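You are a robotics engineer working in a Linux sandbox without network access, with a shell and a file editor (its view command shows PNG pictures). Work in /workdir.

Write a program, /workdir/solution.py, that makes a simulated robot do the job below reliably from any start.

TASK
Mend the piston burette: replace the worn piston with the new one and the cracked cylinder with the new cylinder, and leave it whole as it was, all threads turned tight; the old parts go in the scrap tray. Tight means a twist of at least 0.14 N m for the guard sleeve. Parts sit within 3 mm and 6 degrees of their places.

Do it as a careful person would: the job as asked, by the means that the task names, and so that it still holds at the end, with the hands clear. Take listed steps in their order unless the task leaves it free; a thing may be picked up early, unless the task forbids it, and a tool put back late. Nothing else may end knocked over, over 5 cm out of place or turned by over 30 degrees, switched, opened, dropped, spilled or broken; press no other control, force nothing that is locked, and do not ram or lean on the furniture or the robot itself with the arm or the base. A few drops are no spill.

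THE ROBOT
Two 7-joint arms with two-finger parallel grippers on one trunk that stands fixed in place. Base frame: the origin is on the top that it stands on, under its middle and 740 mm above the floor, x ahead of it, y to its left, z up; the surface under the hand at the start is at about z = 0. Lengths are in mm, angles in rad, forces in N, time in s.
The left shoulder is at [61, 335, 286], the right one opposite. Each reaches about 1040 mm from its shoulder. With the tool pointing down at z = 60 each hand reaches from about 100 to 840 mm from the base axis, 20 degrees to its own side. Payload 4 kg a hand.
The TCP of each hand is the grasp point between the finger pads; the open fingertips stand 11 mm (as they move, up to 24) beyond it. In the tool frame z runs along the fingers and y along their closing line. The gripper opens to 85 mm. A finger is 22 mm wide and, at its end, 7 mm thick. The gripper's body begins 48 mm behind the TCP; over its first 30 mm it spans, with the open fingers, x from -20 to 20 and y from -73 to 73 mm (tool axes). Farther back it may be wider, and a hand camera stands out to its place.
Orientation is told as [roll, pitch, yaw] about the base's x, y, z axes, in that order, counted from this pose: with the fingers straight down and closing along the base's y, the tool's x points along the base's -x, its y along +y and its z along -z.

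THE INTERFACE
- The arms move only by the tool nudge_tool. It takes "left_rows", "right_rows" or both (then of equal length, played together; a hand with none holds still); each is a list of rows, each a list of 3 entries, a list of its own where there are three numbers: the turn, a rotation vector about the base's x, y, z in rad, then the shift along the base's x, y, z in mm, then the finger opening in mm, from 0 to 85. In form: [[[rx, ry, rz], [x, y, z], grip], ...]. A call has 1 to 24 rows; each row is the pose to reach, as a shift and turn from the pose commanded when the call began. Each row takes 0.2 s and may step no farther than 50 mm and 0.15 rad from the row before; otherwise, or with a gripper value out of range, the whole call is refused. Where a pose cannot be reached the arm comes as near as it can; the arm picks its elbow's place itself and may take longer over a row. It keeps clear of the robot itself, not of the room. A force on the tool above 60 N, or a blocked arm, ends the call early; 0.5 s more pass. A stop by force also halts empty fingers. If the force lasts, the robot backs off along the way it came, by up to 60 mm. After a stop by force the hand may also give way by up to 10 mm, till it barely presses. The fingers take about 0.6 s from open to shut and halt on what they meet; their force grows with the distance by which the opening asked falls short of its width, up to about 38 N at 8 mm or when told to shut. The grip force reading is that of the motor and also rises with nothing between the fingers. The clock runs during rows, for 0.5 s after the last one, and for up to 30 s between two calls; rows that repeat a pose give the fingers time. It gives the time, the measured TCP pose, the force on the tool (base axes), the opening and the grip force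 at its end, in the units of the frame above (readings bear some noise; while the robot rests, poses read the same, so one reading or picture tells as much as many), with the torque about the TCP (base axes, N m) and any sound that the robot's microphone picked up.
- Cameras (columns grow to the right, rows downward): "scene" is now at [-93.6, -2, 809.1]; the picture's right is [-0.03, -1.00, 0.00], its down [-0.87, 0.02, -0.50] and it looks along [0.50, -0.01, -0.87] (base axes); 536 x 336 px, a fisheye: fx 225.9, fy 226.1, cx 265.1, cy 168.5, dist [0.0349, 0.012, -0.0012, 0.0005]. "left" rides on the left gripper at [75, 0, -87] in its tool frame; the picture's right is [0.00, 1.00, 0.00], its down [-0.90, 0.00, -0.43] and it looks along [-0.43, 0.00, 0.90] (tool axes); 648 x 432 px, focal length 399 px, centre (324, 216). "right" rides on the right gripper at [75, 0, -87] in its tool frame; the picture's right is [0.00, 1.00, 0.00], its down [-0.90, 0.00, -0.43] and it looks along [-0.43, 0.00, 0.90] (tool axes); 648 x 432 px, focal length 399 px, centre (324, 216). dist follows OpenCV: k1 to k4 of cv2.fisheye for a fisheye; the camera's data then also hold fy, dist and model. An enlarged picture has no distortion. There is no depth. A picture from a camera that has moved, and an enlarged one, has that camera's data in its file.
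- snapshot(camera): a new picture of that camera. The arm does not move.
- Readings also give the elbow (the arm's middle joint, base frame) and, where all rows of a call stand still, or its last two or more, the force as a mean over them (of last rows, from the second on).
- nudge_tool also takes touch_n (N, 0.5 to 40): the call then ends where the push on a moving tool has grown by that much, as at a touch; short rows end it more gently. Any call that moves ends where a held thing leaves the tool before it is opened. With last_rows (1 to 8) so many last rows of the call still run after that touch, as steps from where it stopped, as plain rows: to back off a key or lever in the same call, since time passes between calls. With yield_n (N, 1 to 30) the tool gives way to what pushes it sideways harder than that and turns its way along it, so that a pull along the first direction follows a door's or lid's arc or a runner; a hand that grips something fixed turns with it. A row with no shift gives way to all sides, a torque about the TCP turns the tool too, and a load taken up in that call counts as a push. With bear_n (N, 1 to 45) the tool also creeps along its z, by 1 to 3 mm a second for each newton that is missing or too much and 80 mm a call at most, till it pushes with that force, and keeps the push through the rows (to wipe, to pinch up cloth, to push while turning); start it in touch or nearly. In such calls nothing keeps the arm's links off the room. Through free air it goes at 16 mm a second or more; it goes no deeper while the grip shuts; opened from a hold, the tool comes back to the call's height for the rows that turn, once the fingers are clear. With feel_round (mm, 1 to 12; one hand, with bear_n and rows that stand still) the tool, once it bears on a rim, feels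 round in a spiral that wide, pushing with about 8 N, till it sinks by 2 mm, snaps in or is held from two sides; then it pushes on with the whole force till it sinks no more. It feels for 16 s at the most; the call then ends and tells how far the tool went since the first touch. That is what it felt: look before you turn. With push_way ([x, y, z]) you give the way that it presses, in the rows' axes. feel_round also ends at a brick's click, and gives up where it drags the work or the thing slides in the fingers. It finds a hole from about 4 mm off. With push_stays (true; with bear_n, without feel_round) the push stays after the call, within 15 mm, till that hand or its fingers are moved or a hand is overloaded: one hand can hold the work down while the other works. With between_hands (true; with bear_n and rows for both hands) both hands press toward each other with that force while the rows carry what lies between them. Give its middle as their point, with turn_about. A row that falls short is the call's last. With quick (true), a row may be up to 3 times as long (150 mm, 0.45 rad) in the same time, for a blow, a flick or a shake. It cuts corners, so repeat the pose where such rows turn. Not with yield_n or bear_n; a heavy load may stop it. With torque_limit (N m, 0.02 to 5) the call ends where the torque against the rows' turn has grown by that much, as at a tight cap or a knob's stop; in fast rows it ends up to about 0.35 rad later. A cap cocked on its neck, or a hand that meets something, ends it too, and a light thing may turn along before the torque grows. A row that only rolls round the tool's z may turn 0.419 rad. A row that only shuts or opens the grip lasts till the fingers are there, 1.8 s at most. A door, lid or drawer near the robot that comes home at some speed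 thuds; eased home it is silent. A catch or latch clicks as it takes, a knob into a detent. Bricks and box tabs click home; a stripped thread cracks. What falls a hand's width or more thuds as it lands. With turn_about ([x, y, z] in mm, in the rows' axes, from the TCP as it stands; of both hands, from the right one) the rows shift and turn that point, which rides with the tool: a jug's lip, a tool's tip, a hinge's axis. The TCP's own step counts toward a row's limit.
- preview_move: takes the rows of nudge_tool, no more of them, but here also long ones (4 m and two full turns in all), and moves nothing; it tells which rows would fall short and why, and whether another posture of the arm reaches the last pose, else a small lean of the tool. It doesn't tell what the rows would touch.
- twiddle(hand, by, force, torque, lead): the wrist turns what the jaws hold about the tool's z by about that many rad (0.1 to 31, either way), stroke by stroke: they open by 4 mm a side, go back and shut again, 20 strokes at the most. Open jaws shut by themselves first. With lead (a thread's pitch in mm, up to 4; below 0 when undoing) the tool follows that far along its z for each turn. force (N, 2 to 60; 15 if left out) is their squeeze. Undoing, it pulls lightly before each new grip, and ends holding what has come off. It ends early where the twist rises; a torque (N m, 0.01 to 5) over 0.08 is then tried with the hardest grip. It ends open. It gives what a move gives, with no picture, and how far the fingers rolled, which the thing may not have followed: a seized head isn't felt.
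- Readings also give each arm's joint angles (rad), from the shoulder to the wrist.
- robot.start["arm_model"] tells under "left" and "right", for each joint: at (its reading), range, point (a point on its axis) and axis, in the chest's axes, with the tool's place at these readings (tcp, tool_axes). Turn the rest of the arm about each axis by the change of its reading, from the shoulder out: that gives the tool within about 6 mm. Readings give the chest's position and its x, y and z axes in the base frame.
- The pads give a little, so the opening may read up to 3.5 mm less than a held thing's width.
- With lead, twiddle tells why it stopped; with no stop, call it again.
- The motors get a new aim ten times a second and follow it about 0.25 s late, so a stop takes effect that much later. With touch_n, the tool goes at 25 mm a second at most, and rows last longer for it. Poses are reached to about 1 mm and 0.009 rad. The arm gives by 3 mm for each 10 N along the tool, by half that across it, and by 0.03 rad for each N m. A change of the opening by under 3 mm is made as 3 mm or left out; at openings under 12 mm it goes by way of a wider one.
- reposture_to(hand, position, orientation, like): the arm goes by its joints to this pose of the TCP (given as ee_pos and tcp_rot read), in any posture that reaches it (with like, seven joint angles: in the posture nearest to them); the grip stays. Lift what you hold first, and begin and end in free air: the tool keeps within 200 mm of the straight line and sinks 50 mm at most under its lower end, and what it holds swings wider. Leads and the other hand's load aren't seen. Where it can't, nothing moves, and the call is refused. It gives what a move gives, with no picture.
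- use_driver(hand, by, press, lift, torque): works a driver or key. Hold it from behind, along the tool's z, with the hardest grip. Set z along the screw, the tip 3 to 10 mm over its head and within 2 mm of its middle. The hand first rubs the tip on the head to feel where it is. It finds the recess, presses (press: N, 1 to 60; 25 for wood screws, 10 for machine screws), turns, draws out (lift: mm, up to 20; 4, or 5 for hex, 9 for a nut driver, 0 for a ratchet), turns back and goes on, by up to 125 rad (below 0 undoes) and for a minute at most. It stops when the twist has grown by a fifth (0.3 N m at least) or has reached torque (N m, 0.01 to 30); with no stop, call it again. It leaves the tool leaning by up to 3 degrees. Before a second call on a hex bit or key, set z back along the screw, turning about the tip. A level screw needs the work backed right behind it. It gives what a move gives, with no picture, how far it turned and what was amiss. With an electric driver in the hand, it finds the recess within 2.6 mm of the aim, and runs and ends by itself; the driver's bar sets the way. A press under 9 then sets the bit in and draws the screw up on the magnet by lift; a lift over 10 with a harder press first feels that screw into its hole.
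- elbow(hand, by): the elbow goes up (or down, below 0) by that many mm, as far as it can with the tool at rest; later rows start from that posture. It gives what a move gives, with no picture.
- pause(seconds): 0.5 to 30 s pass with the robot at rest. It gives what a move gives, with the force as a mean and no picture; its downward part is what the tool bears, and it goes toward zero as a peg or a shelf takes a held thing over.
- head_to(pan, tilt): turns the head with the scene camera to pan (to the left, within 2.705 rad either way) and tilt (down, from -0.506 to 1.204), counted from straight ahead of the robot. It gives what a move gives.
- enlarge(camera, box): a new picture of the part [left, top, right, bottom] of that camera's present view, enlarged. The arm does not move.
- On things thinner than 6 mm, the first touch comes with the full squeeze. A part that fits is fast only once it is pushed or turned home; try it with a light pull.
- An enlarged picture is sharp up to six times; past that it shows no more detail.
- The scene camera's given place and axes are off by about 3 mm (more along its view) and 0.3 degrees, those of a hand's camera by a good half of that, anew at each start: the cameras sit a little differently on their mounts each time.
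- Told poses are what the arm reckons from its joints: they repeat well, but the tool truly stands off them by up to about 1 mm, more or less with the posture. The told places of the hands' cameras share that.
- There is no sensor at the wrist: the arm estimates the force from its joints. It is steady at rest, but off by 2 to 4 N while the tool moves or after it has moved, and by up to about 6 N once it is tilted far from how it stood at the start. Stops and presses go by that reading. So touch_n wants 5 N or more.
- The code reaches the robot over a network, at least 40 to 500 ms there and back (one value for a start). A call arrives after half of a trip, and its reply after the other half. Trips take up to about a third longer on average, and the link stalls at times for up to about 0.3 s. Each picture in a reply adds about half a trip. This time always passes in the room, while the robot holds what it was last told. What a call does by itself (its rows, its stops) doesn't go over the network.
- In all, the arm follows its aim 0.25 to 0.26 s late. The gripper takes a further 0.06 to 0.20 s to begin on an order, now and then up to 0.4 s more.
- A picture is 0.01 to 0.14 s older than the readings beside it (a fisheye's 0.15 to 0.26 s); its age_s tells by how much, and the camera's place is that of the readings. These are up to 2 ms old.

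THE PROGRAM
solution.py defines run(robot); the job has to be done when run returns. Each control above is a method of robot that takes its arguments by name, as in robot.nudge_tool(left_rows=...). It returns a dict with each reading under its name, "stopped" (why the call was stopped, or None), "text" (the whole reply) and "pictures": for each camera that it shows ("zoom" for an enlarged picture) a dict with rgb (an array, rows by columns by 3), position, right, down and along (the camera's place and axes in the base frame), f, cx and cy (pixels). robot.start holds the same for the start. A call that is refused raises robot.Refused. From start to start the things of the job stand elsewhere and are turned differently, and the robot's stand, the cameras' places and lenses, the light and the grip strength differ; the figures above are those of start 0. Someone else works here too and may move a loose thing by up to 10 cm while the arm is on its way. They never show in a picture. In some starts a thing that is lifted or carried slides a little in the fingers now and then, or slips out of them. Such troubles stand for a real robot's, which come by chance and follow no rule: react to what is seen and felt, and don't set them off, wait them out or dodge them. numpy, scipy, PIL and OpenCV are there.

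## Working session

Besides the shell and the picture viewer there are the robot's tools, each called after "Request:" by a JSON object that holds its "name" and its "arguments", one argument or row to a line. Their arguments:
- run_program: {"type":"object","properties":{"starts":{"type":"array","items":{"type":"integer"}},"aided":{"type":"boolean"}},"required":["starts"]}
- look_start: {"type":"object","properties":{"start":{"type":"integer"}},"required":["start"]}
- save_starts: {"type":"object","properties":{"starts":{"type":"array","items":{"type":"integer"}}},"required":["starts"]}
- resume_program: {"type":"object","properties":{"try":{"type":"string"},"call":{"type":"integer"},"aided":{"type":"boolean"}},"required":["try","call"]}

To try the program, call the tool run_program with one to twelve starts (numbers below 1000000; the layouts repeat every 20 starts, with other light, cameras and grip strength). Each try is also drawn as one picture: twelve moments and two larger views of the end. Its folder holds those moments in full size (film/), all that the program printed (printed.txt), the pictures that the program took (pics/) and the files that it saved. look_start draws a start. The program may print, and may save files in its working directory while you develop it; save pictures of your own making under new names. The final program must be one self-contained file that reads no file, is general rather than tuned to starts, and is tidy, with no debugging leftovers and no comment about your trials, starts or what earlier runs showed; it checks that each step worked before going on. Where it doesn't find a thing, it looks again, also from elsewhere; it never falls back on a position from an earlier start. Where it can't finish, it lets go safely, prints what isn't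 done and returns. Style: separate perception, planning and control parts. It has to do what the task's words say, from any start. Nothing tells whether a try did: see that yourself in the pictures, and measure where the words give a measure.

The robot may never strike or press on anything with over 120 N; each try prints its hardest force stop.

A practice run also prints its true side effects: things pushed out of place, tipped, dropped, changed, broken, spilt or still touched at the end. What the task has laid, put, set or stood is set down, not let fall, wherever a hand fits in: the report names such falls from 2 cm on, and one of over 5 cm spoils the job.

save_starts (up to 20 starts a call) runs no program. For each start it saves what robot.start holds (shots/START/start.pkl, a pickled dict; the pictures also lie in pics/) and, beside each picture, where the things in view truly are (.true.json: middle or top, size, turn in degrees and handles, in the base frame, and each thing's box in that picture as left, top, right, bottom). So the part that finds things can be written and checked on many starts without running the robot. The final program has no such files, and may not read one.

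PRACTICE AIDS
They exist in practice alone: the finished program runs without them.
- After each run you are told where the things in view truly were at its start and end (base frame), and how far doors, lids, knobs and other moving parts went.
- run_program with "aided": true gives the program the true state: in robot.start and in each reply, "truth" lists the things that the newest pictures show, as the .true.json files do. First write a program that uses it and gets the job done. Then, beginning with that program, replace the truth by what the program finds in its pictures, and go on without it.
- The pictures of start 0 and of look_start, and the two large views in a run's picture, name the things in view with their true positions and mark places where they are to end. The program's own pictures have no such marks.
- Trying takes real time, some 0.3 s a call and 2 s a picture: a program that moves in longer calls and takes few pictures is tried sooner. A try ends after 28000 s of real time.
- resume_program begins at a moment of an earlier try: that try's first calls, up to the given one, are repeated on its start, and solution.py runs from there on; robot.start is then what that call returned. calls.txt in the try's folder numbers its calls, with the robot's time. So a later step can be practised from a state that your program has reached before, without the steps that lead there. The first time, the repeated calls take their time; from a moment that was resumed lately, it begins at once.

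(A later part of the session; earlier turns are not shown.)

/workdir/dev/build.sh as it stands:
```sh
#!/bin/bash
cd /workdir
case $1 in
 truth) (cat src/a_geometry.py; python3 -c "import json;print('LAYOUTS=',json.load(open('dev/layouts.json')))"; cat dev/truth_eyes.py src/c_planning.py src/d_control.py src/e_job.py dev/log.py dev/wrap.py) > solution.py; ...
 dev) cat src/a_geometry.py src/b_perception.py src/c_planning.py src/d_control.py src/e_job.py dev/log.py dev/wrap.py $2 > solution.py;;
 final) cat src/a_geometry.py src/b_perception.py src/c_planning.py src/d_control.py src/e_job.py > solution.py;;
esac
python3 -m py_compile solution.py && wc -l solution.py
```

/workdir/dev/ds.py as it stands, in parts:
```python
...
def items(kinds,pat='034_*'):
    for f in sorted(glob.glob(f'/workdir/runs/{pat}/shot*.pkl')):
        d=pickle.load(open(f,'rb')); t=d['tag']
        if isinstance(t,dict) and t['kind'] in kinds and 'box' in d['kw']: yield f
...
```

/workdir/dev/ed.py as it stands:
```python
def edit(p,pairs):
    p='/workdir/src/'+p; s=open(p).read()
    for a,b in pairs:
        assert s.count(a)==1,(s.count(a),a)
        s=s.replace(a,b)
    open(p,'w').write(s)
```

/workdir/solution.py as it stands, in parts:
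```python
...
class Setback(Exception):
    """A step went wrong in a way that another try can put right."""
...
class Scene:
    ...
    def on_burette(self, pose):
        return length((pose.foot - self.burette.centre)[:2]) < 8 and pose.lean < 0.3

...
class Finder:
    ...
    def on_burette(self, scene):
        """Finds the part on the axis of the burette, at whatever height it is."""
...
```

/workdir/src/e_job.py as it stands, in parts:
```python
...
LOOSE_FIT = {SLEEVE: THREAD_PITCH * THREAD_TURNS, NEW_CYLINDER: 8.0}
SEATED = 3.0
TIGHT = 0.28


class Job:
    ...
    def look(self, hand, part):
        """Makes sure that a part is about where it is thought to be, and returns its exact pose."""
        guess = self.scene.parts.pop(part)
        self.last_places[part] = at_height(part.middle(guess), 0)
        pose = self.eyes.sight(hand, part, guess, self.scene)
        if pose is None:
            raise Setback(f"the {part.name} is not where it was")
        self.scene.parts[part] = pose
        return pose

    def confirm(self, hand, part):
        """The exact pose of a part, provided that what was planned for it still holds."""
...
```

```bash
cd /workdir && cat src/c_planning.py; cat dev/mkres.sh
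```

```text
# ======================================================================================
# Planning
# ======================================================================================

TRUNK = [((0, 0, 0), (0, 0, 100), 55), ((-120, 0, 0), (-45, 0, 0), 75), ((-100, 0, 100), (55, 0, 100), 32),
         ((30, 0, 110), (-95, 0, 760), 35), ((-95, 0, 810), (-95, 0, 811), 85)]
CAMERA = np.array([75.0, 0.0, -87.0])
BENCH, TRAY, BURETTE = "on the bench", "in the scrap tray", "on the burette"
CRUISE = 100.0
HOVER = 14.0
GAP = 4.0
HOPELESS = 100.0
YAWS = np.arange(36) * np.pi / 18
TILTS = np.radians([0, -15, 15, -30, 30, -42, 45, 60, 70])
LYING = (np.pi / 2, -np.pi / 2)
ANY_WAY_UP = (0.0, *LYING, np.pi)


def hand_spheres(opening):
    """The hand as rows of x, y, z and radius in the tool frame."""
    tip, half = fingertip(opening), opening / 2
    finger = [(x, half + 3.5, tip - back, 4.5) for x in (-7, 0, 7) for back in (4, 14, 26)]
    finger += [(x, half + 11, tip - 28, 9) for x in (-5, 5)]
    finger += [(0, half + 13, tip - 42, 14), (0, half + 13, tip - 58, 18),
               (0, 30 + 0.27 * opening, -62, 21), (0, 28 + 0.15 * opening, -85, 22)]
    body = [(0, 0, -73, 25), (0, 0, -105, 42), (0, 0, -305, 58)] + [(0, 0, -z, 48) for z in (140, 180, 220, 260)]
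    fittings = [(80, 0, -98, 24), (50, 0, -118, 18), (-42, 0, -95, 19), (-42, 0, -112, 19)]
    fittings += [(54, y, -150, 20) for y in (-32, 0, 32)]
    return np.array(finger + [(x, -y, z, r) for x, y, z, r in finger] + body + fittings)


def part_spheres(part, pose):
    """A part as spheres along its axis and points round both of its ends."""
    first = unit(np.cross(pose.axis, [0.0, 1.0, 0.0]))
    turns = np.arange(8)[:, None] * np.pi / 4
    ring = part.radius * (np.cos(turns) * first + np.sin(turns) * np.cross(pose.axis, first))
    rims = np.vstack([pose.foot + ring, pose.at(part.height) + ring])
    core = pose.at(np.linspace(part.radius, part.height - part.radius, 4))
    return np.vstack([np.c_[rims, np.zeros(16)], np.c_[core, np.full(4, part.radius)]])


def eased_steps(distance, angle, pace):
    """Shares of a leg, one for each row, so that it starts and ends slowly."""
    count = int(np.ceil(1.5 * max(distance / pace, angle / 0.135, 0.5)))
    return (1 - np.cos(np.pi * np.arange(1, count + 1) / count)) / 2


def leg(start, end, pace=40.0, about=None):
    """Stances from one to another: on a straight line, or swinging about a vertical axis."""
    turn, lean = end.yaw - start.yaw, end.tilt - start.tilt
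    distance = length(end.position - start.position)
    share = eased_steps(distance if about is None else 1.3 * distance, np.hypot(turn, lean), pace)
    position = start.position + np.outer(share, end.position - start.position)
    if about is not None:
        first, last = (start.position - about)[:2], (end.position - about)[:2]
        heading = bearing(first) + share * wrap(bearing(last) - bearing(first))
        radius = length(first) + share * (length(last) - length(first))
        position[:, :2] = about[:2] + radius[:, None] * level(heading)[:, :2]
    return Stance(position, start.yaw + share * turn, start.tilt + share * lean)


def joined(paths):
    return Stance(*(np.concatenate([getattr(path, name) for path in paths]) for name in ("position", "yaw", "tilt")))


def off_ground(part, position, yaw, tilt, ground):
    """A stance, raised if need be so that fingers shut on the part stay clear of the ground."""
    lowest = ground + fingertip(2 * part.radius) * np.cos(tilt) + 11 * abs(np.sin(tilt)) + 2.5
    return Stance(position + np.multiply.outer(np.maximum(lowest - position[..., 2], 0), UP), yaw, tilt + 0 * yaw)


def pinching(part, pose, yaw, tilt, ground):
    """The stance in which the fingers take a part."""
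    point = pose.foot + np.where(pose.axis[..., 2:] < -0.9, part.height - part.pinch, part.pinch) * pose.axis
    return off_ground(part, point - PINCH_DEPTH * tool_axes(yaw, tilt)[..., 2], yaw, tilt, ground)


def setting(part, hold, place, yaw, lean):
    """The stance in which a held part rests on a place, leaning that far from upright."""
    tilt = wrap(np.arctan2(hold.axis[0], -hold.axis[2]) + lean)
    position = place + part.depth(lean) * UP - tool_axes(yaw, tilt) @ part.middle(hold)
    return off_ground(part, position, yaw, tilt, place[..., 2] if lean in LYING else 0.0)


class Linkage:
    """An arm as upper arm, forearm and hand, with the elbow held as high as it goes."""
    ELBOW_BEND = (0.45, 2.44)
    WRIST_BEND = (0.3, 1.95)
    WRIST_SWING = 1.5
    ROLL = 2.55
    REST_JOINTS = [0.0, -0.15, 0.0, 1.42, 0.0, 0.97, 0.0]

    def __init__(self, model, chest):
        points = np.array(model["point"])
        self.shoulder = at_height(points[0], points[1][2]) + chest
        self.upper = length(points[3] - points[1])
        self.fore = length(points[5] - points[3])
        self.hand = length(np.array(model["tcp"]) - points[5])
        foot = at_height(self.shoulder, 0)
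        self.column = [(foot, self.shoulder - 60 * UP, 47), (foot - [25, 0, 0], foot + [-25, 0, 100], 42),
                       (self.shoulder - 10 * UP, self.shoulder, 62)]
        self.ready = Stance(self.shoulder + [330, 0, 45], np.pi, 0.3)
        self.rest = Stance(self.shoulder + [480, 0, 315], np.pi, 0.9)
        self.resting_elbow, wrist, _, _ = self.posture(self.rest.position, self.rest.axes)
        self.resting_links = [(self.shoulder - 20 * UP, self.shoulder + 40 * UP, 75),
                              (self.shoulder, self.resting_elbow, 65),
                              (self.resting_elbow, wrist, 60), (wrist, self.rest.position, 80)]

    def posture(self, position, axes):
        """Elbow, wrist, roll of the last joint, and how far the other joints are from their ends."""
        along = axes[..., 2]
        wrist = position - self.hand * along
        outward = unit(wrist - self.shoulder)
        upward = unit(UP - outward * outward[..., 2:])
        square = length(wrist - self.shoulder) ** 2 - self.upper ** 2 - self.fore ** 2
        bend = np.arccos(np.clip(square / (2 * self.upper * self.fore), -1, 1))
        rise = np.arctan2(self.fore * np.sin(bend), self.upper + self.fore * np.cos(bend))[..., None]
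        elbow = self.shoulder + self.upper * (np.cos(rise) * outward + np.sin(rise) * upward)
        forearm = unit(wrist - elbow)
        hinge = unit(np.cross(forearm, along))
        wrist_bend = np.arccos(np.clip((forearm * along).sum(-1), -1, 1))
        swing = np.arccos(np.clip((hinge * np.cross(upward, outward)).sum(-1), -1, 1))
        neutral = np.cross(along, hinge)
        roll = np.arctan2(-(neutral * axes[..., 1]).sum(-1), (neutral * axes[..., 0]).sum(-1))
        slack = np.min([bend - self.ELBOW_BEND[0], self.ELBOW_BEND[1] - bend,
                        wrist_bend - self.WRIST_BEND[0], self.WRIST_BEND[1] - wrist_bend,
                        self.WRIST_SWING - swing], axis=0)
        return elbow, wrist, roll, slack


@dataclass(frozen=True)
class Spots:
    """Places where a part may be put, and the leans at which it may rest there.
    The costs have a row for each place, and in it one value, or one for each heading of the part."""
    region: str
    places: np.ndarray
    costs: np.ndarray
    leans: tuple = (0.0,)

    def choices(self, lean):
        """Each place with each yaw of the tool, and the cost of that."""
        costs = np.roll(self.costs + 0 * YAWS, len(YAWS) // 2 if lean < 0 else 0, axis=1)
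        return np.repeat(self.places, len(YAWS), axis=0), np.tile(YAWS, len(self.places)), costs.ravel()


class Planner:
    """Chooses stances and paths for one arm while the other one rests."""

    def __init__(self, scene, arm, other):
        self.scene, self.arm, self.other = scene, arm, other

    @property
    def partner(self):
        return Planner(self.scene, self.other, self.arm)

    def distance(self, points, skip=()):
        to_arm = np.min([to_segment(points, a, b) - radius for a, b, radius in self.other.resting_links], axis=0)
        return np.minimum(to_arm, self.scene.distance(points, skip))

    def judge(self, stances, spheres, skip=()):
        """For each stance: its clearance (below zero if the arm cannot take it), and a cost."""
        axes = stances.axes
        elbow, wrist, roll, slack = self.arm.posture(stances.position, axes)
        forearm = wrist[:, None] + np.linspace(0.2, 1, 5)[:, None] * (elbow - wrist)[:, None]
        centres = stances.position[:, None] + spheres[:, :3] @ axes.transpose(0, 2, 1)
        centres, radii = np.hstack([centres, forearm]), np.r_[spheres[:, 3], np.full(5, 48.0)]
        possible = (slack > 0) & (np.abs(roll) < self.arm.ROLL) & ((centres[..., 2] - radii).min(-1) > 1.5)
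        gaps = np.full(centres.shape[:2], -1.0)
        gaps[possible] = self.distance(centres[possible], skip) - radii
        cost = np.exp(-gaps.clip(0) / 10).sum(-1) + 0.15 * roll ** 2 + 2 * np.exp(-8 * slack.clip(0))
        return gaps.min(-1), cost

    def ranked(self, stances, opening, rise, skip, target, extra_cost=0.0):
        """Those stances that can be entered from straight above, the best one first.
        It counts for a stance if the camera sees the target from up there."""
        spheres = hand_spheres(opening + 2)
        judged = [self.judge(stances.shifted(share * rise * UP), spheres, skip) for share in (0, 0.5, 1)]
        eyes = stances.position + rise * UP + stances.axes @ CAMERA
        hidden = np.exp(-self.scene.sightline(np.broadcast_to(target, eyes.shape), eyes, skip).clip(-4) / 4)
        cost = judged[0][1] + judged[2][1] + 10 * hidden + extra_cost
        clear = (np.min([gap for gap, _ in judged], axis=0) > GAP) & np.isfinite(cost)
        return [stances[index] for index in np.argsort(cost) if clear[index]]

    def _excused(self, part, pose):
        """What the fingers may come close to when they are at this part."""
        if not self.scene.on_burette(pose):
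            return [part]
        return [part, "boss"] + [other for other, at in self.scene.parts.items() if self.scene.on_burette(at)]

    def rise(self, part, pose):
        """How far above its place the hand hovers, so that both it and the part are free."""
        top = part.height - part.pinch if pose.standing else part.radius
        travel = part.mouths[0] - part.seat if self.scene.on_burette(pose) else 0
        return max(top + 18, travel) + HOVER

    def views(self, place):
        """Stances from which the camera looks at a place and all round it."""
        yaws, tilts = grid(YAWS, TILTS[:7]).T
        target = place + 15 * UP
        stances = Stance(target - 170 * tool_axes(yaws, tilts)[..., 2], yaws, tilts)
        return self.ranked(stances, 85.0, 0.0, (), target, 4 * (tilts + 0.25) ** 2)

    def grasps(self, part, pose, yaws, tilt):
        """Those stances with these yaws that can pinch a part; a standing one if need be off the pads' middle."""
        yaws, offsets = grid(yaws, [0, -5, 5] if pose.standing and not self.scene.on_burette(pose) else [0]).T
        stances = pinching(part, pose, yaws, tilt, self.scene.ground(part.middle(pose)))
        return self.ranked(stances.shifted(offsets[:, None] * level(yaws)), part.opening, self.rise(part, pose),
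                           self._excused(part, pose), part.middle(pose), HOPELESS * (offsets != 0))

    def settings(self, part, hold, spots):
        """A few ways to put the held part on one of the spots: a stance, a lean, and how high to hover."""
        for lean in spots.leans if len(spots.places) else ():
            places, yaws, cost = spots.choices(lean)
            stances = setting(part, hold, places, yaws, lean)
            pose, middles = hold.carried_by(stances[0]), places + part.depth(lean) * UP
            if not pose.standing:
                ends = middles + np.multiply.outer([-0.5, 0.5], part.height * level(yaws))
                cost = np.where(self.distance(ends, [part]).min(0) > part.radius + GAP, cost, np.inf)
            rise = self.rise(part, pose)
            for stance in self.ranked(stances, part.opening, rise, self._excused(part, pose), middles, cost)[:12:3]:
                yield stance, lean, rise

    def carrying_height(self, part, pose, grasp, spots):
        """How high the hand has to go to put the part, taken that way, on one of the spots; infinite if it cannot."""
        others = {other: at for other, at in self.scene.parts.items() if other != part}
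        planner = Planner(replace(self.scene, parts=others), self.arm, self.other)
        start, load = grasp.shifted(self.rise(part, pose) * UP), (part, pose.seen_from(grasp))
        paths = (path for stance, _, rise in islice(planner.settings(*load, spots), 2)
                 for path in planner.routes(start, stance.shifted(rise * UP), 2 * part.radius, load))
        return next((path.position[:, 2].max() for path in paths), np.inf)

    def ways_to_take(self, part, pose, spots):
        """Poses of the part, each with a grasp in which it can be taken to the spots."""
        poses = [pose]
        if part in CYLINDERS and not pose.standing:
            poses.append(Pose(pose.at(part.height), -pose.axis))
        for tilt, pose in product(TILTS[:1] if spots.region == BURETTE else TILTS, poses):
            for yaws in [YAWS] if pose.standing else bearing(pose.axis) + np.array([[0], [np.pi]]):
                grasps = self.grasps(part, pose, yaws, tilt)[:9:3]
                heights = np.array([self.carrying_height(part, pose, grasp, spots) for grasp in grasps])
                for number in np.argsort(heights + 20 * np.arange(len(grasps)))[:np.isfinite(heights).sum()]:
                    yield pose, grasps[number]

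    def effort(self, part, poses, yaws, tilts):
        """How hard it is for the better placed arm to pinch a part in each of these poses."""
        grasps = pinching(part, poses, yaws, tilts, 0.0)
        spheres = hand_spheres(part.opening + 2)
        gaps, costs = np.stack([planner.judge(grasps, spheres, [part]) for planner in (self, self.partner)], 1)
        return np.where(gaps > GAP + 1, costs + 30 * (gaps < 4 * GAP), HOPELESS).min(0)

    def ways_out(self, part):
        """The shifts by which a lying part can slide or roll to where it is easy to pinch, the best first."""
        pose = self.scene.parts[part]
        turns, distances, flips, tilts = grid(np.arange(4) * np.pi / 2, (15, 30, 50, 80, 130), (0, np.pi), TILTS).T
        ways, sliding = level(bearing(pose.axis) + turns), np.abs(np.cos(turns))
        moved = Pose(pose.foot + distances[:, None] * ways, np.tile(pose.axis, (len(ways), 1)))
        costs = self.effort(part, moved, bearing(pose.axis) + flips, tilts) + distances / 10 + 3 * sliding
        ahead = part.middle(pose) + (8 + part.depth(np.pi / 2 * (1 - sliding)))[:, None] * ways
        costs = np.where(self.distance(ahead, [part]) > GAP, costs, HOPELESS)
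        best = sorted(costs.reshape(4, -1).argmin(1) + np.arange(4) * len(ways) // 4, key=costs.__getitem__)
        return [distances[number] * ways[number] for number in best if costs[number] < HOPELESS]

    def drags(self, part):
        """Ways to slide a lying part out by its two ends: the opening, a stance round it, and a stroke."""
        pose, opening = self.scene.parts[part], part.height + 14
        middle, fits = part.middle(pose), opening <= 85 and abs(pose.axis[2]) < 0.2
        yaws, tilts, offsets = grid(bearing(pose.axis) + np.array(LYING), TILTS[:7], around(12, 3)).T
        points = middle + offsets[:, None] * level(yaws) - PINCH_DEPTH * tool_axes(yaws, tilts)[..., 2]
        stances = off_ground(part, points, yaws, tilts, self.scene.ground(middle))
        for stroke in self.ways_out(part) if fits else ():
            gaps = np.min([self.judge(stances.shifted(share * stroke), hand_spheres(opening), [part])[0]
                           for share in np.linspace(0.2, 1, 5)], axis=0)
            costs = np.where(gaps > GAP, np.abs(offsets) + 10 * np.abs(tilts), np.inf)
            for stance in self.ranked(stances, opening, 3 * HOVER, [part], middle, costs)[:9:3]:
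                yield opening, stance, stroke

    def wipes(self, part):
        """Ways to draw a lying part out under the shut fingertips, given like the drags.
        A rolling part falls behind the fingers by half of the stroke, and has to stay under them."""
        pose = self.scene.parts[part]
        crest, spheres = pose.at(part.waist) + (part.radius + fingertip(0)) * UP, hand_spheres(0)
        for way, lead in product(map(unit, self.ways_out(part)), (7, 0, -3)):
            stroke = 2 * (lead + 10) * way
            stances = Stance(np.tile(crest - lead * way, (len(YAWS), 1)), YAWS, 0 * YAWS)
            gaps = np.min([self.judge(stances.shifted(shift), spheres, [part])[0] for shift in (-3 * way, stroke)], 0)
            costs = np.where(gaps > GAP, 20 * (level(YAWS + np.pi / 2) @ way) ** 2, np.inf)
            for stance in self.ranked(stances, 0, 3 * HOVER, [part], part.middle(pose), costs)[:9:3]:
                yield 0.0, stance, stroke

    def upright_reach(self, places):
        """How far from the ends of its joints the arm is over these places, tool pointing down."""
        return np.min([self.arm.posture(places + z * UP, tool_axes(0.0, 0.0))[3] for z in (30, 200)], axis=0)

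    def bench_spots(self, part, reach=265, step=20, count=15):
        """Roomy places near the burette where this arm can take a part upright."""
        offsets = grid(around(reach, step), around(reach, step), [0])
        places = self.scene.burette.centre + offsets
        room = self.distance(places + 20 * UP) - part.radius
        overhead = np.min([self.distance(places + z * UP) for z in (150, 250, 350)], axis=0)
        costs = length(offsets) / 100 + 6 * np.exp(-room / 30) + 6 * np.exp(-(overhead - 50) / 30)
        usable = (room > 20) & (overhead > 70) & (length(offsets) < reach) & self.scene.on_bench(places, 100)
        usable &= (places[:, 0] > 70) & (self.scene.ground(places) == 0) & (self.upright_reach(places) > 0.05)
        order = np.argsort(costs)
        order = order[usable[order]][:2 * count:2 if usable.sum() > count else 1]
        return Spots(BENCH, places[order], costs[order, None])

    def turning_spots(self, part, spots, lying):
        """The spots for a part that is lying or else upside down, weighed by how well
        an arm can take it from there with the tilt that a quarter turn needs."""
        places, yaws, costs = spots.choices(0.0)
        axes = level(yaws) if lying else np.tile(-UP, (len(yaws), 1))
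        poses = Pose(places + part.depth(lying * np.pi / 2) * UP - part.height / 2 * axes, axes)
        costs = costs + self.effort(part, poses, yaws + np.pi, np.radians(-30 if lying else 60))
        costs = costs.reshape(-1, len(YAWS))
        return Spots(BENCH, spots.places, *((costs, LYING) if lying else (costs.min(1, keepdims=True), (np.pi,))))

    def tray_spots(self, part):
        """Places in the tray, clear of its walls and of what is in it."""
        places = self.scene.tray.world(grid([-36, -26, 26, 36], [-18, 0, 18], [TRAY_FLOOR]))
        room = self.distance(places + 10 * UP, [part]) - part.radius
        return Spots(TRAY, places[room > 12], 3 * np.exp(-room[room > 12, None] / 20), (0.0, np.pi, *LYING))

    def stops(self, part, goal):
        """Where to take a part: to its goal, or else to the bench, from where it is easier to take."""
        pose = self.scene.parts[part]
        if goal == TRAY:
            yield self.tray_spots(part)
        if goal == BURETTE and pose.lean < 0.3:
            yield Spots(BURETTE, self.scene.seat(part).foot[None], np.zeros((1, 1)))
        if pose.lean < 0.3:
            yield self.bench_spots(part)
        spots = self.bench_spots(part, reach=500, step=40, count=60)
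        yield spots
        if pose.lean > 0.3:
            yield self.partner.bench_spots(part, reach=700, step=40, count=60)
            yield self.turning_spots(part, spots, lying=True)
            yield self.turning_spots(part, spots, lying=False)

    def routes(self, start, goal, opening, load=None):
        """Clear paths: the direct ones first, then ever higher detours by way of open room."""
        spheres = hand_spheres(opening)
        if load is not None:
            spheres = np.vstack([spheres, part_spheres(*load)])
        yield from islice(self._hops(start, goal, spheres), 3)
        elbow = self.arm.posture(start.position, start.axes)[0]
        for via in (start.shifted(150 * level(bearing(elbow - start.position))), self.arm.ready, self.arm.rest):
            if self.judge(leg(via, via), spheres)[0].min() > 3 * GAP:
                for first in islice(self._hops(start, via, spheres), 1):
                    for second in islice(self._hops(first[-1], goal, spheres), 2):
                        yield joined([first, second])

    def _hops(self, start, goal, spheres):
        """Clear paths that rise, cross over and come down."""
        ends = joined([leg(start, start), leg(goal, goal)])
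        needed = np.clip(self.judge(ends, spheres)[0].min() - 1, 0, 3 * GAP)
        drop = -((spheres[:, :3] @ ends.axes[:, 2].T).T - spheres[:, 3]).min()
        near = length((goal.position - start.position)[:2]) < 25
        heights = np.array([CRUISE, 160, 220, 300, 360, 0])[[5, 0, 1] if near else slice(None)] + drop
        turns = sorted(wrap(goal.yaw - start.yaw) + 2 * np.pi * np.array([-1, 0, 1]), key=abs)[:2]
        for height, turn, about, timing in product(heights, turns, (None, self.arm.shoulder), (0, -1, 1)):
            end = replace(goal, yaw=start.yaw + turn)
            first, last = (s.shifted(max(height - s.position[2], 0) * UP) for s in (start, end))
            corner = {0: [], -1: [replace(last, position=first.position)], 1: [replace(first, position=last.position)]}
            stops = [start, first] + corner[timing] + [last, end]
            legs = [(a, b) for a, b in zip(stops, stops[1:])
                    if length(b.position - a.position) + abs(b.yaw - a.yaw) + abs(b.tilt - a.tilt) > 0]
            path = joined([leg(a, b, about=about) for a, b in legs] or [leg(start, end)])
            dense = joined([leg(a, b, 15.0, about) for a, b in legs] or [path])
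            if self.judge(dense, spheres)[0].min() >= needed:
                yield path

    def sweep(self, stance, opening):
        """The widest range of yaw through which the hand can turn about the burette."""
        yaws = bearing(stance.position - self.arm.shoulder) + np.pi + around(2.41, 0.1)
        ring = Stance(np.tile(stance.position, (len(yaws), 1)), yaws, np.zeros(len(yaws)))
        gaps, _ = self.judge(ring, hand_spheres(opening), self._excused(SLEEVE, self.scene.seat(SLEEVE)))
        runs, count = ndimage.label(gaps > 2 * GAP)
        if count == 0:
            raise Failure("there is no room to turn the hand about the burette")
        widest = yaws[runs == 1 + np.bincount(runs)[1:].argmax()]
        return widest[0], widest[-1]


#!/bin/bash
# usage: mkres.sh START STEP 'part name' x y  'extra python'
cd /workdir
(python3 -c "import json;print('LAY=',json.load(open('dev/layouts.json'))[str($1%20)]);print('STEP=$2; LOST=\"$3\"; AT=($4,$5); KNOWN=${6:-dict()}')"; cat dev/probe.py dev/res.py) > dev/_x.py; dev/build.sh dev dev/_x.py
```

```bash
cd /workdir && ls runs | tail -45 | tr '\n' ' '; echo; python3 - <<'E'
import re,glob,collections,numpy as np
d=collections.defaultdict(list)
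for f in sorted(glob.glob('runs/04[3-9]*/log.txt')+glob.glob('runs/050*/log.txt')):
    for l in open(f):
        m=re.match(r'\s*EYE sight (.*?) ([\d.]+) \[(.*?)\] \[(.*?)\] err \[(.*?)\]',l)
        if m:
            p=np.array(m[3].split(),float);e=np.array(m[5].split(),float)
            if p[2]>60: d[m[1]].append(e[2])
for k,v in d.items(): print(k,len(v),np.round(np.percentile(v,[0,5,50,95,100]),1))
E
sed -n 105,220p src/b_perception.py
```

```text
041_start60 041_start64 041_start65 041_start66 041_start67 041_start69 041_start71 041_start72 042_start65 042_start73 042_start74 042_start75 042_start76 042_start77 042_start78 042_start79 043_start80 043_start81 043_start82 043_start83 043_start84 043_start85 043_start86 043_start87 043_start88 043_start89 044_start84 045_start84 046_start84 047_start84 048_start84 048_start88 048_start90 048_start91 048_start92 048_start93 048_start94 048_start95 048_start96 048_start97 048_start98 048_start99 049_start94 050_start94 051_start94 
guard sleeve 44 [-1.9 -1.3 -0.4  0.4  2.1]
valve head 44 [-2.7 -1.5 -0.4  0.2  0.5]
cracked cylinder 23 [-2.2 -2.  -0.8 -0.   0.1]
worn piston 22 [-1.6 -1.3 -0.2  0.4  0.6]
new piston 21 [-1.5 -1.2 -0.6  0.3  0.5]
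new cylinder 23 [-2.3 -1.   0.7  2.1  3.1]
        away = length(toward)[:, None]
        frame = np.stack([toward / away, np.cross(axis, toward / away), axis], 1)
        turn = turn + flank * np.arccos(np.minimum(radius / away, 1))
        cos, sin, height = np.cos(turn), np.sin(turn), np.broadcast_to(height, turn.shape)
        points = foot[:, None] + np.stack([radius * cos, radius * sin, height], -1) @ frame
        tangents = np.where(flank[:, None] != 0, UP, np.stack([-sin, cos, 0 * cos], -1)) @ frame
        seen = (outer * away * cos > radius - 0.01) | (side * (above - height) > 0)
        for disc_radius, disc_height in self.discs:
            share = (disc_height - height) / (above - height)
            passing = np.hypot(radius * cos + share * (away - radius * cos), radius * sin * (1 - share))
            seen &= (share <= 0) | (share > 1) | (passing > disc_radius - 0.3)
        slant = np.minimum(3 * away / np.hypot(away, above), 1)
        return points, tangents, seen * np.where(flank != 0, slant, 1)

    def scores(self, picture, poses, blur):
        """How well the picture bears out each pose: on the whole, and in the weakest of the rings,
        the one wall and the other wall."""
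        points, tangents, seen = self.trace(poses, picture.position)
        found = picture.agreement(points, tangents, blur) * seen
        whole = found.sum(-1) / np.maximum(seen.sum(-1), 1)
        return whole, ((found @ self.groups + whole[:, None]) / (seen @ self.groups + 1)).min(-1)


PISTON_OUTLINE = Outline(
    rings=[(9.9, 0.5, -1), (9.9, 16.5, 0), (9.9, 17.6, 0), (9.9, 20.5, 0), (9.9, 21.6, 0),
           (9.9, 24.4, 1), (8.45, 25.8, 1)],
    walls=[(9.9, 0, 24.5)], holes=[(4.0, 1.0, -1), (5.2, 0, -1)])
CYLINDER_OUTLINE = Outline(
    rings=[(13, 0.7, -1), (10.2, 0.7, -1), (13, 69.3, 1), (10.2, 69.3, 1)]
    + [(13.05, height, 0) for height in (15, 25, 35, 45, 55)],
    walls=[(12.95, 0, 70)])
OUTLINES = {
    OLD_PISTON: PISTON_OUTLINE, NEW_PISTON: PISTON_OUTLINE,
    OLD_CYLINDER: CYLINDER_OUTLINE, NEW_CYLINDER: CYLINDER_OUTLINE,
    HEAD: Outline(
        rings=[(10, 0.7, -1), (13.8, 8.4, -1), (13.6, 19.7, 1), (4.95, 20.2, 0), (4.95, 34.3, 1), (3.45, 35.8, 1)],
        walls=[(10, 0, 8), (13.85, 8, 20), (4.95, 20, 35)], discs=[(13.8, 8.4), (13.6, 19.7)]),
    SLEEVE: Outline(
        rings=[(25.1, 0, -1), (24.9, 15, 0), (24.9, 80.2, 0), (24.85, 89, 1)],
        walls=[(25.5, 0, 14), (23.4, 14, 80), (25.5, 80, 89)],
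        holes=[(20.8, 0, -1), (6.45, 89, 1)], discs=[(25.35, 80.6)]),
}


class Panel:
    """A flat rectangle that belongs to a square thing, given by its middle and half of two sides."""

    def __init__(self, middle, along, across):
        half = np.array([along, across], float)
        corners = middle + np.array([[1, 1], [-1, 1], [-1, -1], [1, -1]]) @ half
        sides = np.roll(corners, -1, axis=0) - corners
        self.middle, self.size = middle, length(half[0])
        self.border = (corners + np.linspace(0.05, 0.95, 20)[:, None, None] * sides).reshape(-1, 3)
        self.tangents = np.tile(unit(sides), (20, 1))
        shares = grid(*2 * [[-1.2, -1.1, -0.9, -0.75, -0.3, 0.3, 0.75, 0.9, 1.1, 1.2]])
        self.area, inside = middle + shares @ half, np.abs(shares).max(-1) < 1
        self.contrast = unit(inside - inside.mean())

    def scores(self, picture, values, places, blur):
        """For rows of x, y and turn along the rim: how well edges follow the border, and values fill it."""
        turns = Rotation.from_rotvec(np.outer(-places[:, 2] / self.size, UP)).as_matrix()
        centres = places[:, None] * [1, 1, 0]
        found = picture.sample(values, picture.pixels(centres + self.area @ turns))
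        edges = picture.agreement(centres + self.border @ turns, self.tangents @ turns, blur)
        return (edges.mean(-1) + unit(found - found.mean(-1, keepdims=True)) @ self.contrast) / 2

    def locate(self, picture, values, guesses, reach):
        """The best place within reach of one of the guesses, after its score."""
        def score(place, blur):
            return self.scores(picture, values, place[None], blur)[0]

        step, fits = reach / 6, []
        headings = np.arange(0, 2 * np.pi * self.size, max(step, 4))
        for x, y, _ in guesses:
            places = grid(x + around(reach, step), y + around(reach, step), headings)
            rough = np.concatenate([self.scores(picture, values, batch, step / 4)
                                    for batch in np.array_split(places, 20)])
            for place in places[np.argsort(-rough)[:6]]:
                for blur in (step / 5, 0.5):
                    place = place + climb(lambda change: score(place + change, blur), 3, step / 2 + 1)
                fits.append((score(place, 0.5), Place(at_height(place, 0), wrap(place[2] / self.size))))
        return max(fits, key=lambda fit: fit[0])


BASE_TOP = Panel(BASE_SIZE[2] * UP, *np.diag(BASE_SIZE / 2)[:2])
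TRAY_RIM = Panel(TRAY_SIZE[2] * UP, *np.diag(TRAY_SIZE / 2)[:2])
LEAFLET_RISE = np.array([0, LEAFLET_LEAN, 1]) * LEAFLET_SIZE[2] / 2
LEAFLET_FACE = Panel(LEAFLET_RISE - [0, LEAFLET_SIZE[1] / 2, 0], [LEAFLET_SIZE[0] / 2, 0, 0], LEAFLET_RISE)


def blobs(values, size, count):
    """The pixels at which patches of about that size stand out most."""
    values = cv2.GaussianBlur(values, (0, 0), size) - cv2.GaussianBlur(values, (0, 0), 2 * size)
    rows, columns = np.nonzero(values == ndimage.maximum_filter(values, 4 * size))
    return np.c_[columns, rows][np.argsort(-values[rows, columns])[:count]]


def find_furniture(picture):
    """The burette, the scrap tray and the leaflet in a view of the whole bench, each after its score."""
    def guesses(values, size, count, z):
        return [picture.point(pixel, z) for pixel in blobs(values, size, count)]

    red, light, blue = (np.ascontiguousarray(channel) for channel in np.moveaxis(picture.shades, -1, 0))
    redness, blueness = red - np.maximum(light, blue), blue - np.maximum(light, red)
    paper = ndimage.grey_closing(light, 7)
    ink = cv2.GaussianBlur((paper - light) * (paper > np.median(light)), (0, 0), 3).clip(4, 10)
    return (BASE_TOP.locate(picture, light, guesses(blueness, 2, 6, HEAD.seat + HEAD.height), 9),
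            TRAY_RIM.locate(picture, redness, guesses(redness, 12, 1, TRAY_SIZE[2]), 20),
            LEAFLET_FACE.locate(picture, paper + 10 * ink, guesses(ink, 40, 2, LEAFLET_RISE[2]), 72))


def varied(part, pose, change):
    """Poses that differ by a shift of the part's middle and a change of its axis, six numbers in all."""
    axis = unit(pose.axis + change[..., 3:])
    return Pose(part.middle(pose) + change[..., :3] - part.height / 2 * axis, axis)
```

```bash
cd /workdir && cp -r src src_bak6 && cd dev && python3 - <<'E'
from ed import edit
edit('e_job.py',[
('''        """Makes sure that a part is about where it is thought to be, and returns its exact pose."""
''','''        """Makes sure that a part is about where it is thought to be, and returns its exact pose.
        A height on the burette is known better by touch, so that stands where sight roughly agrees."""
'''),
('''            raise Setback(f"the {part.name} is not where it was")
        self.scene.parts[part] = pose
''','''            raise Setback(f"the {part.name} is not where it was")
        if self.scene.on_burette(guess) and self.scene.on_burette(pose) and abs(pose.foot - guess.foot)[2] < AGREES:
            pose = guess
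        self.scene.parts[part] = pose
'''),
('''SEATED = 3.0
''','''SEATED = 3.0
AGREES = 5.5
'''),
])
E
cd /workdir && awk 'length>120' src/*.py; dev/build.sh final; python3 -m pyflakes solution.py 2>/dev/null; grep -n "truth\|open(\|pickle\|import " solution.py
```

```text
1800 solution.py
9:from dataclasses import dataclass, field, replace
10:from itertools import chain, islice, product
12:import cv2
13:import numpy as np
14:from scipy import ndimage
15:from scipy.optimize import minimize
16:from scipy.spatial.transform import Rotation
```

Request:
{"name": "run_program", "arguments": {
  "starts": [100,101,102,103,104,105,106,107,108,109]
}}

```text
start 100: the program ran to its end; ended at 619 s after 291 calls; force stops 0; side effects: none; picture: runs/052_start100/film.png
truly, at the start (base frame, mm): new cylinder middle [246.0, 267.0, 35.0], turned 38.0 degrees; guard sleeve middle [208.0, 0.0, 92.0], turned -90.0 degrees; scrap top [218.0, -250.0, 4.0], turned -90.0 degrees; burette leaflet middle [455.0, -45.0, 133.0], turned -90.0 degrees; scrap tray middle [218.0, -250.0, 14.0], turned -90.0 degrees
truly, at the end (base frame, mm): valve head middle [208.0, 1.0, 125.0], turned -90.0 degrees; guard sleeve middle [208.0, 0.0, 92.0], turned 155.0 degrees; cracked cylinder middle [232.0, -223.0, 39.0], turned -130.0 degrees; scrap top [218.0, -250.0, 4.0], turned -90.0 degrees
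The burette is mended.

start 101: the program ran to its end; ended at 698 s after 296 calls; force stops 0; side effects: none; picture: runs/052_start101/film.png
truly, at the start (base frame, mm): new cylinder middle [282.0, 216.0, 35.0], turned -93.0 degrees; guard sleeve middle [308.0, 0.0, 92.0], turned -90.0 degrees; scrap top [318.0, -250.0, 4.0], turned -90.0 degrees; burette leaflet middle [570.0, 54.0, 133.0], turned -87.0 degrees; scrap tray middle [318.0, -250.0, 14.0], turned -90.0 degrees
truly, at the end (base frame, mm): valve head middle [308.0, 0.0, 125.0], turned -93.0 degrees; guard sleeve middle [308.0, 0.0, 92.0], turned 150.0 degrees; cracked cylinder middle [333.0, -222.0, 39.0], turned -140.0 degrees; scrap top [318.0, -250.0, 4.0], turned -90.0 degrees
The burette is mended.

start 102: the program ran to its end; ended at 632 s after 333 calls; force stops 0; side effects: none; picture: runs/052_start102/film.png
truly, at the start (base frame, mm): new cylinder middle [208.0, 219.0, 35.0], turned -1.0 degrees; guard sleeve middle [158.0, 50.0, 92.0], turned -90.0 degrees; scrap top [168.0, -200.0, 4.0], turned -90.0 degrees; burette leaflet middle [465.0, -87.0, 133.0], turned -71.0 degrees; scrap tray middle [168.0, -200.0, 14.0], turned -90.0 degrees
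truly, at the end (base frame, mm): valve head middle [159.0, 51.0, 125.0], turned -145.0 degrees; guard sleeve middle [158.0, 50.0, 92.0], turned 137.0 degrees; cracked cylinder middle [182.0, -162.0, 39.0], turned -91.0 degrees; scrap top [168.0, -200.0, 4.0], turned -90.0 degrees
Trying again: the cracked cylinder has left the fingers.
Trying again: the valve head is not where it was.
The burette is mended.

start 103: the program ran to its end; ended at 680 s after 301 calls; force stops 0; side effects: none; picture: runs/052_start103/film.png
truly, at the start (base frame, mm): new piston middle [191.0, 291.0, 13.0], turned -46.0 degrees; new cylinder middle [17.0, 160.0, 35.0], turned -56.0 degrees; guard sleeve middle [208.0, 100.0, 92.0], turned -90.0 degrees; scrap top [218.0, -150.0, 4.0], turned -90.0 degrees; burette leaflet middle [424.0, -15.0, 133.0], turned -96.0 degrees; scrap tray middle [218.0, -150.0, 14.0], turned -90.0 degrees
truly, at the end (base frame, mm): valve head middle [208.0, 101.0, 125.0], turned 30.0 degrees; guard sleeve middle [208.0, 100.0, 92.0], turned 150.0 degrees; cracked cylinder middle [233.0, -113.0, 39.0], turned -88.0 degrees; scrap top [218.0, -150.0, 4.0], turned -90.0 degrees
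The burette is mended.

start 104: the program ran to its end; ended at 615 s after 304 calls; force stops 0; side effects: none; picture: runs/052_start104/film.png
truly, at the start (base frame, mm): new cylinder middle [567.0, 61.0, 35.0], turned -18.0 degrees; guard sleeve middle [550.0, -42.0, 92.0], turned 0.0 degrees; scrap top [800.0, -32.0, 4.0], turned 0.0 degrees; burette leaflet middle [470.0, 262.0, 133.0], turned 2.0 degrees
truly, at the end (base frame, mm): new cylinder middle [550.0, -42.0, 80.0], turned -58.0 degrees; valve head middle [551.0, -42.0, 125.0], turned -1.0 degrees; guard sleeve middle [550.0, -42.0, 92.0], turned -117.0 degrees; worn piston middle [831.0, -13.0, 17.0], turned -90.0 degrees; cracked cylinder middle [757.0, -49.0, 39.0], turned 110.0 degrees; scrap top [800.0, -32.0, 4.0], turned 0.0 degrees
The burette is mended.

start 105: the program ran to its end; ended at 565 s after 293 calls; force stops 0; side effects: none; picture: runs/052_start105/film.png
truly, at the start (base frame, mm): new cylinder middle [304.0, 155.0, 35.0], turned -66.0 degrees; guard sleeve middle [208.0, 100.0, 92.0], turned -90.0 degrees; scrap top [218.0, -150.0, 4.0], turned -90.0 degrees; burette leaflet middle [462.0, 128.0, 133.0], turned -93.0 degrees; scrap tray middle [218.0, -150.0, 14.0], turned -90.0 degrees
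truly, at the end (base frame, mm): valve head middle [208.0, 100.0, 125.0], turned -90.0 degrees; guard sleeve middle [208.0, 100.0, 92.0], turned 151.0 degrees; cracked cylinder middle [233.0, -114.0, 39.0], turned -80.0 degrees; scrap top [218.0, -150.0, 4.0], turned -90.0 degrees
The burette is mended.

start 106: the program ran to its end; ended at 591 s after 308 calls; force stops 0; side effects: none; picture: runs/052_start106/film.png
truly, at the start (base frame, mm): new piston middle [114.0, 253.0, 13.0], turned 7.0 degrees; new cylinder middle [353.0, 92.0, 35.0], turned -57.0 degrees; guard sleeve middle [208.0, 100.0, 92.0], turned -90.0 degrees; scrap top [218.0, -150.0, 4.0], turned -90.0 degrees; burette leaflet middle [523.0, 45.0, 133.0], turned -98.0 degrees; scrap tray middle [218.0, -150.0, 14.0], turned -90.0 degrees
truly, at the end (base frame, mm): valve head middle [208.0, 100.0, 125.0], turned -90.0 degrees; guard sleeve middle [208.0, 100.0, 92.0], turned 148.0 degrees; cracked cylinder middle [234.0, -114.0, 39.0], turned -70.0 degrees; scrap top [218.0, -150.0, 4.0], turned -90.0 degrees
The burette is mended.

start 107: the program ran to its end; ended at 650 s after 293 calls; force stops 0; side effects: none; picture: runs/052_start107/film.png
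truly, at the start (base frame, mm): new cylinder middle [190.0, 290.0, 35.0], turned -118.0 degrees; guard sleeve middle [208.0, 0.0, 92.0], turned -90.0 degrees; scrap top [218.0, -250.0, 4.0], turned -90.0 degrees; burette leaflet middle [508.0, 76.0, 133.0], turned -92.0 degrees; scrap tray middle [218.0, -250.0, 14.0], turned -90.0 degrees
truly, at the end (base frame, mm): valve head middle [208.0, 0.0, 125.0], turned -91.0 degrees; guard sleeve middle [208.0, 0.0, 92.0], turned 155.0 degrees; cracked cylinder middle [233.0, -224.0, 39.0], turned -130.0 degrees; scrap top [218.0, -250.0, 4.0], turned -90.0 degrees
The burette is mended.

start 108: the program ran to its end; ended at 609 s after 333 calls; force stops 0; side effects: none; picture: runs/052_start108/film.png
truly, at the start (base frame, mm): new piston middle [302.0, 189.0, 13.0], turned -27.0 degrees; new cylinder middle [179.0, 335.0, 35.0], turned -125.0 degrees; guard sleeve middle [258.0, 100.0, 92.0], turned -90.0 degrees; scrap top [268.0, -150.0, 4.0], turned -90.0 degrees; burette leaflet middle [528.0, 134.0, 133.0], turned -79.0 degrees; scrap tray middle [268.0, -150.0, 14.0], turned -90.0 degrees
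truly, at the end (base frame, mm): new piston middle [258.0, 100.0, 74.0], turned -35.0 degrees; valve head middle [258.0, 100.0, 125.0], turned -88.0 degrees; guard sleeve middle [258.0, 100.0, 92.0], turned 157.0 degrees; cracked cylinder middle [267.0, -124.0, 39.0], turned -111.0 degrees; scrap top [268.0, -150.0, 4.0], turned -90.0 degrees
Trying again: the valve head is not where it was.
The burette is mended.

start 109: the program ran to its end; ended at 582 s after 294 calls; force stops 0; side effects: none; picture: runs/052_start109/film.png
truly, at the start (base frame, mm): new piston middle [166.0, 165.0, 13.0], turned -49.0 degrees; new cylinder middle [269.0, 224.0, 35.0], turned -170.0 degrees; guard sleeve middle [258.0, 50.0, 92.0], turned -90.0 degrees; scrap top [268.0, -200.0, 4.0], turned -90.0 degrees; burette leaflet middle [462.0, 133.0, 133.0], turned -86.0 degrees; scrap tray middle [268.0, -200.0, 14.0], turned -90.0 degrees
truly, at the end (base frame, mm): valve head middle [258.0, 51.0, 125.0], turned -70.0 degrees; guard sleeve middle [258.0, 50.0, 92.0], turned 150.0 degrees; cracked cylinder middle [284.0, -174.0, 39.0], turned -130.0 degrees; scrap top [268.0, -200.0, 4.0], turned -90.0 degrees
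The burette is mended.
```

```bash
cd /workdir && ls runs/052_start102 && ls runs/052_start102/film | head -30 && ls runs/052_start102/pics | tail -5 && cat dev/end.py && cmp <(cat src/a_geometry.py src/b_perception.py src/c_planning.py src/d_control.py src/e_job.py) solution.py && echo "solution.py is the final build"
```

```text
calls.txt
film
film.png
pics
printed.txt
solution.py
00_0s.png
01_27s.png
02_59s.png
03_91s.png
04_122s.png
05_159s.png
06_199s.png
07_253s.png
08_322s.png
09_423s.png
10_525s.png
11_632s.png
304_zoom.png
307_zoom.json
307_zoom.png
374_zoom.json
374_zoom.png
import sys,glob,re
for r in sorted(glob.glob(f'/workdir/runs/{sys.argv[1]}_*')):
    L=open(r+'/log.txt').read().split('\n')
    sc=[(float(m.group(2)),m.group(1)) for l in L for m in [re.match(r'  EYE ((?:sight|spot|grip) \D+) ([\d.-]+) ',l)] if m]
    errs=[(max(abs(float(x)) for x in m.group(2).split()),m.group(1)) for l in L for m in [re.match(r'  EYE ((?:sight|spot|grip) \D+) .* err \[(.*?)\]',l)] if m]
    print(r[-7:],'low',sorted(sc)[:2],'err',sorted(errs)[-1:], 'press',[re.search(r'\] \[',l) and l.split('] [')[0].split(', ')[-1] for l in L if "'bear_n': 2," in l],'|',' / '.join(l[:70] for l in L if l[:1].isupper()))
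solution.py is the final build
```

View /workdir/runs/052_start102/film.png

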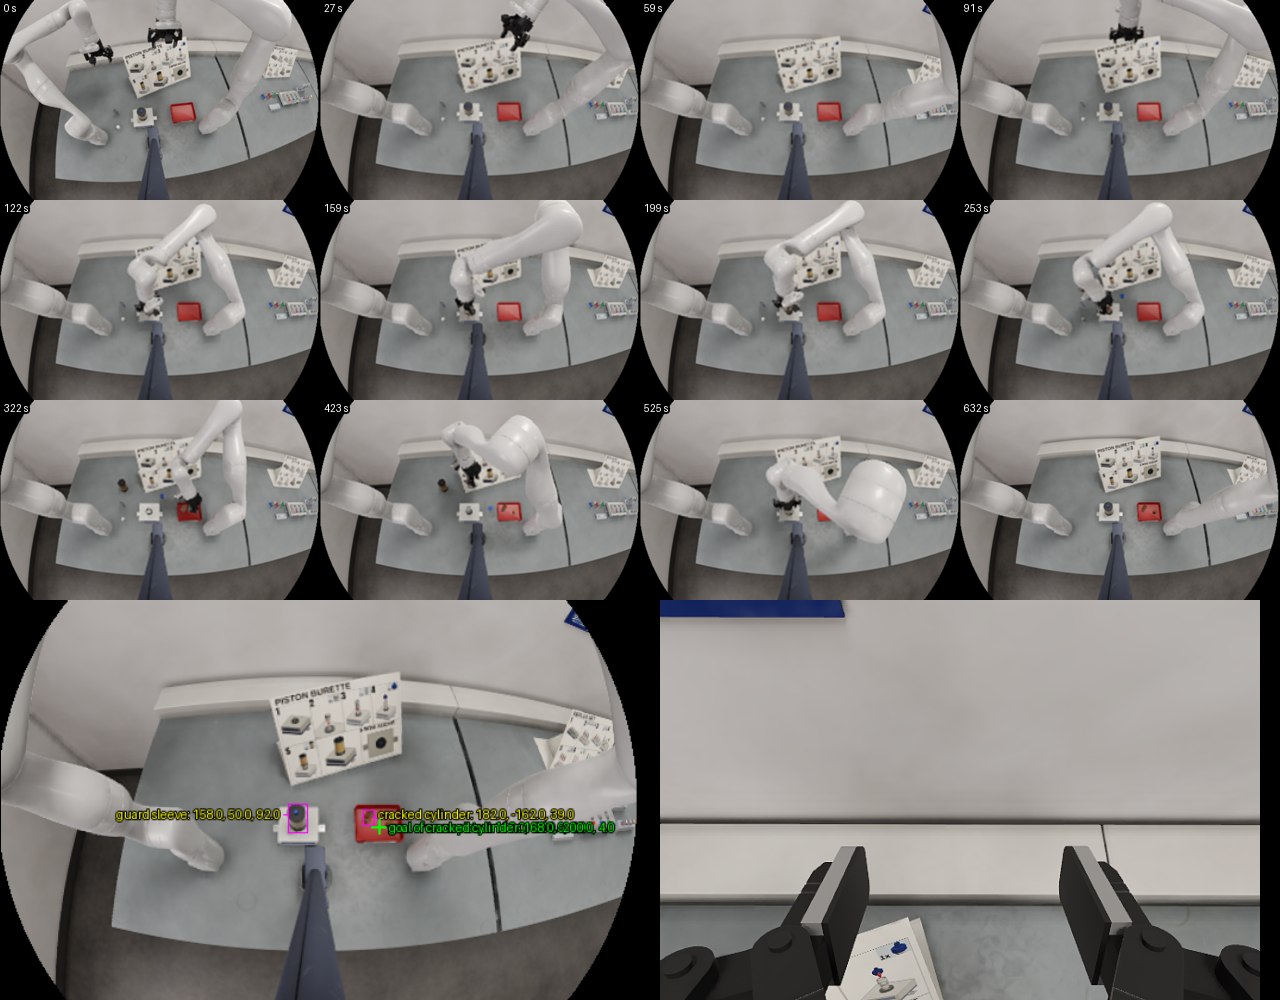

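```bash
cd /workdir && head -c 1500 runs/052_start102/calls.txt; echo ...; tail -22 runs/052_start102/calls.txt | cut -c1-260; for r in runs/052_*; do echo $r $(ls $r/pics/*.png | wc -l); done; ls runs/052_start102/pics/*.png | xargs -n1 basename | tr '\n' ' '; cat runs/052_start102/pics/374_zoom.json
```

```text
1 2.2 s nudge_tool
2 9.0 s reposture_to
3 9.8 s nudge_tool
4 17.6 s reposture_to
5 18.7 s head_to
6 18.8 s snapshot
7 18.8 s enlarge
8 21.9 s preview_move
9 26.9 s nudge_tool
10 31.7 s nudge_tool
11 31.7 s enlarge
12 32.0 s preview_move
13 36.0 s nudge_tool
14 36.1 s enlarge
15 36.5 s preview_move
16 41.4 s nudge_tool
17 41.5 s enlarge
18 41.8 s preview_move
19 45.6 s nudge_tool
20 45.6 s enlarge
21 46.0 s preview_move
22 49.9 s nudge_tool
23 53.8 s nudge_tool
24 59.0 s reposture_to
25 59.0 s enlarge
26 60.5 s enlarge
27 61.8 s enlarge
28 62.8 s enlarge
29 64.3 s preview_move
30 68.6 s nudge_tool
31 72.2 s nudge_tool
32 72.3 s enlarge
33 72.8 s enlarge
34 73.2 s preview_move
35 77.5 s nudge_tool
36 81.1 s nudge_tool
37 81.1 s enlarge
38 82.6 s enlarge
39 84.0 s enlarge
40 84.6 s enlarge
41 86.2 s preview_move
42 90.5 s nudge_tool
43 93.9 s nudge_tool
44 94.0 s enlarge
45 94.5 s enlarge
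46 95.8 s preview_move
47 99.3 s nudge_tool
48 99.3 s enlarge
49 100.3 s nudge_tool
50 105.8 s nudge_tool
51 111.1 s nudge_tool
52 111.9 s nudge_tool
53 113.7 s nudge_tool
54 117.7 s nudge_tool
55 121.6 s nudge_tool
56 122.8 s nudge_tool
57 126.9 s nudge_tool
58 131.1 s nudge_tool
59 135.2 s nudge_tool
60 136.0 s nudge_tool
61 137.2 s nudge_tool
62 141.1 s nudge_tool
63 145.1 s nudge_tool
64 146.4 s nudge_tool
65 150.6 s nudge_tool
66 154.7 s nudge_tool
67 158.9 s nudge_tool
68 159.6 s nudge_tool
69 160.8 s nudge_tool
70 164.8 s nudge_tool
71 168.8 s nudge_tool
72 170.2 s nudge_tool
73 174.3 s ...
312 608.7 s nudge_tool
313 609.4 s nudge_tool
314 610.2 s nudge_tool
315 610.9 s nudge_tool
316 611.7 s nudge_tool
317 612.4 s nudge_tool
318 613.2 s nudge_tool
319 614.0 s nudge_tool
320 614.7 s nudge_tool
321 616.0 s nudge_tool
322 616.8 s nudge_tool
323 617.5 s nudge_tool
324 618.3 s nudge_tool
325 619.0 s nudge_tool
326 619.9 s nudge_tool
327 621.2 s nudge_tool
328 622.3 s nudge_tool
329 623.7 s nudge_tool
330 623.7 s enlarge
331 624.0 s preview_move
332 628.0 s nudge_tool
333 631.9 s nudge_tool
runs/052_start100 52
runs/052_start101 55
runs/052_start102 64
runs/052_start103 59
runs/052_start104 54
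runs/052_start105 48
runs/052_start106 53
runs/052_start107 57
runs/052_start108 64
runs/052_start109 51
000_left.png 000_right.png 000_scene.png 008_scene.png 009_zoom.png 014_zoom.png 018_zoom.png 022_zoom.png 025_zoom.png 032_zoom.png 033_zoom.png 034_zoom.png 035_zoom.png 041_zoom.png 042_zoom.png 047_zoom.png 048_zoom.png 050_zoom.png 051_zoom.png 056_zoom.png 057_zoom.png 061_zoom.png 108_zoom.png 113_zoom.png 118_zoom.png 122_zoom.png 128_zoom.png 131_zoom.png 137_zoom.png 140_zoom.png 153_zoom.png 156_zoom.png 165_zoom.png 168_zoom.png 174_zoom.png 177_zoom.png 183_zoom.png 187_zoom.png 192_zoom.png 197_zoom.png 202_zoom.png 205_zoom.png 210_zoom.png 216_zoom.png 219_zoom.png 225_zoom.png 228_zoom.png 249_zoom.png 252_zoom.png 257_zoom.png 258_zoom.png 261_zoom.png 266_zoom.png 269_zoom.png 275_zoom.png 278_zoom.png 283_zoom.png 286_zoom.png 293_zoom.png 296_zoom.png 301_zoom.png 304_zoom.png 307_zoom.png 374_zoom.png {"position": [84.9, 66.2, 267.1], "right": [0.2191, 0.9757, 0.0008], "down": [0.8802, -0.198, 0.4311], "along": [0.4208, -0.0938, -0.9023], "f": 708.9, "cx": 319.6, "cy": 195.6, "age_s": 0.026}
```

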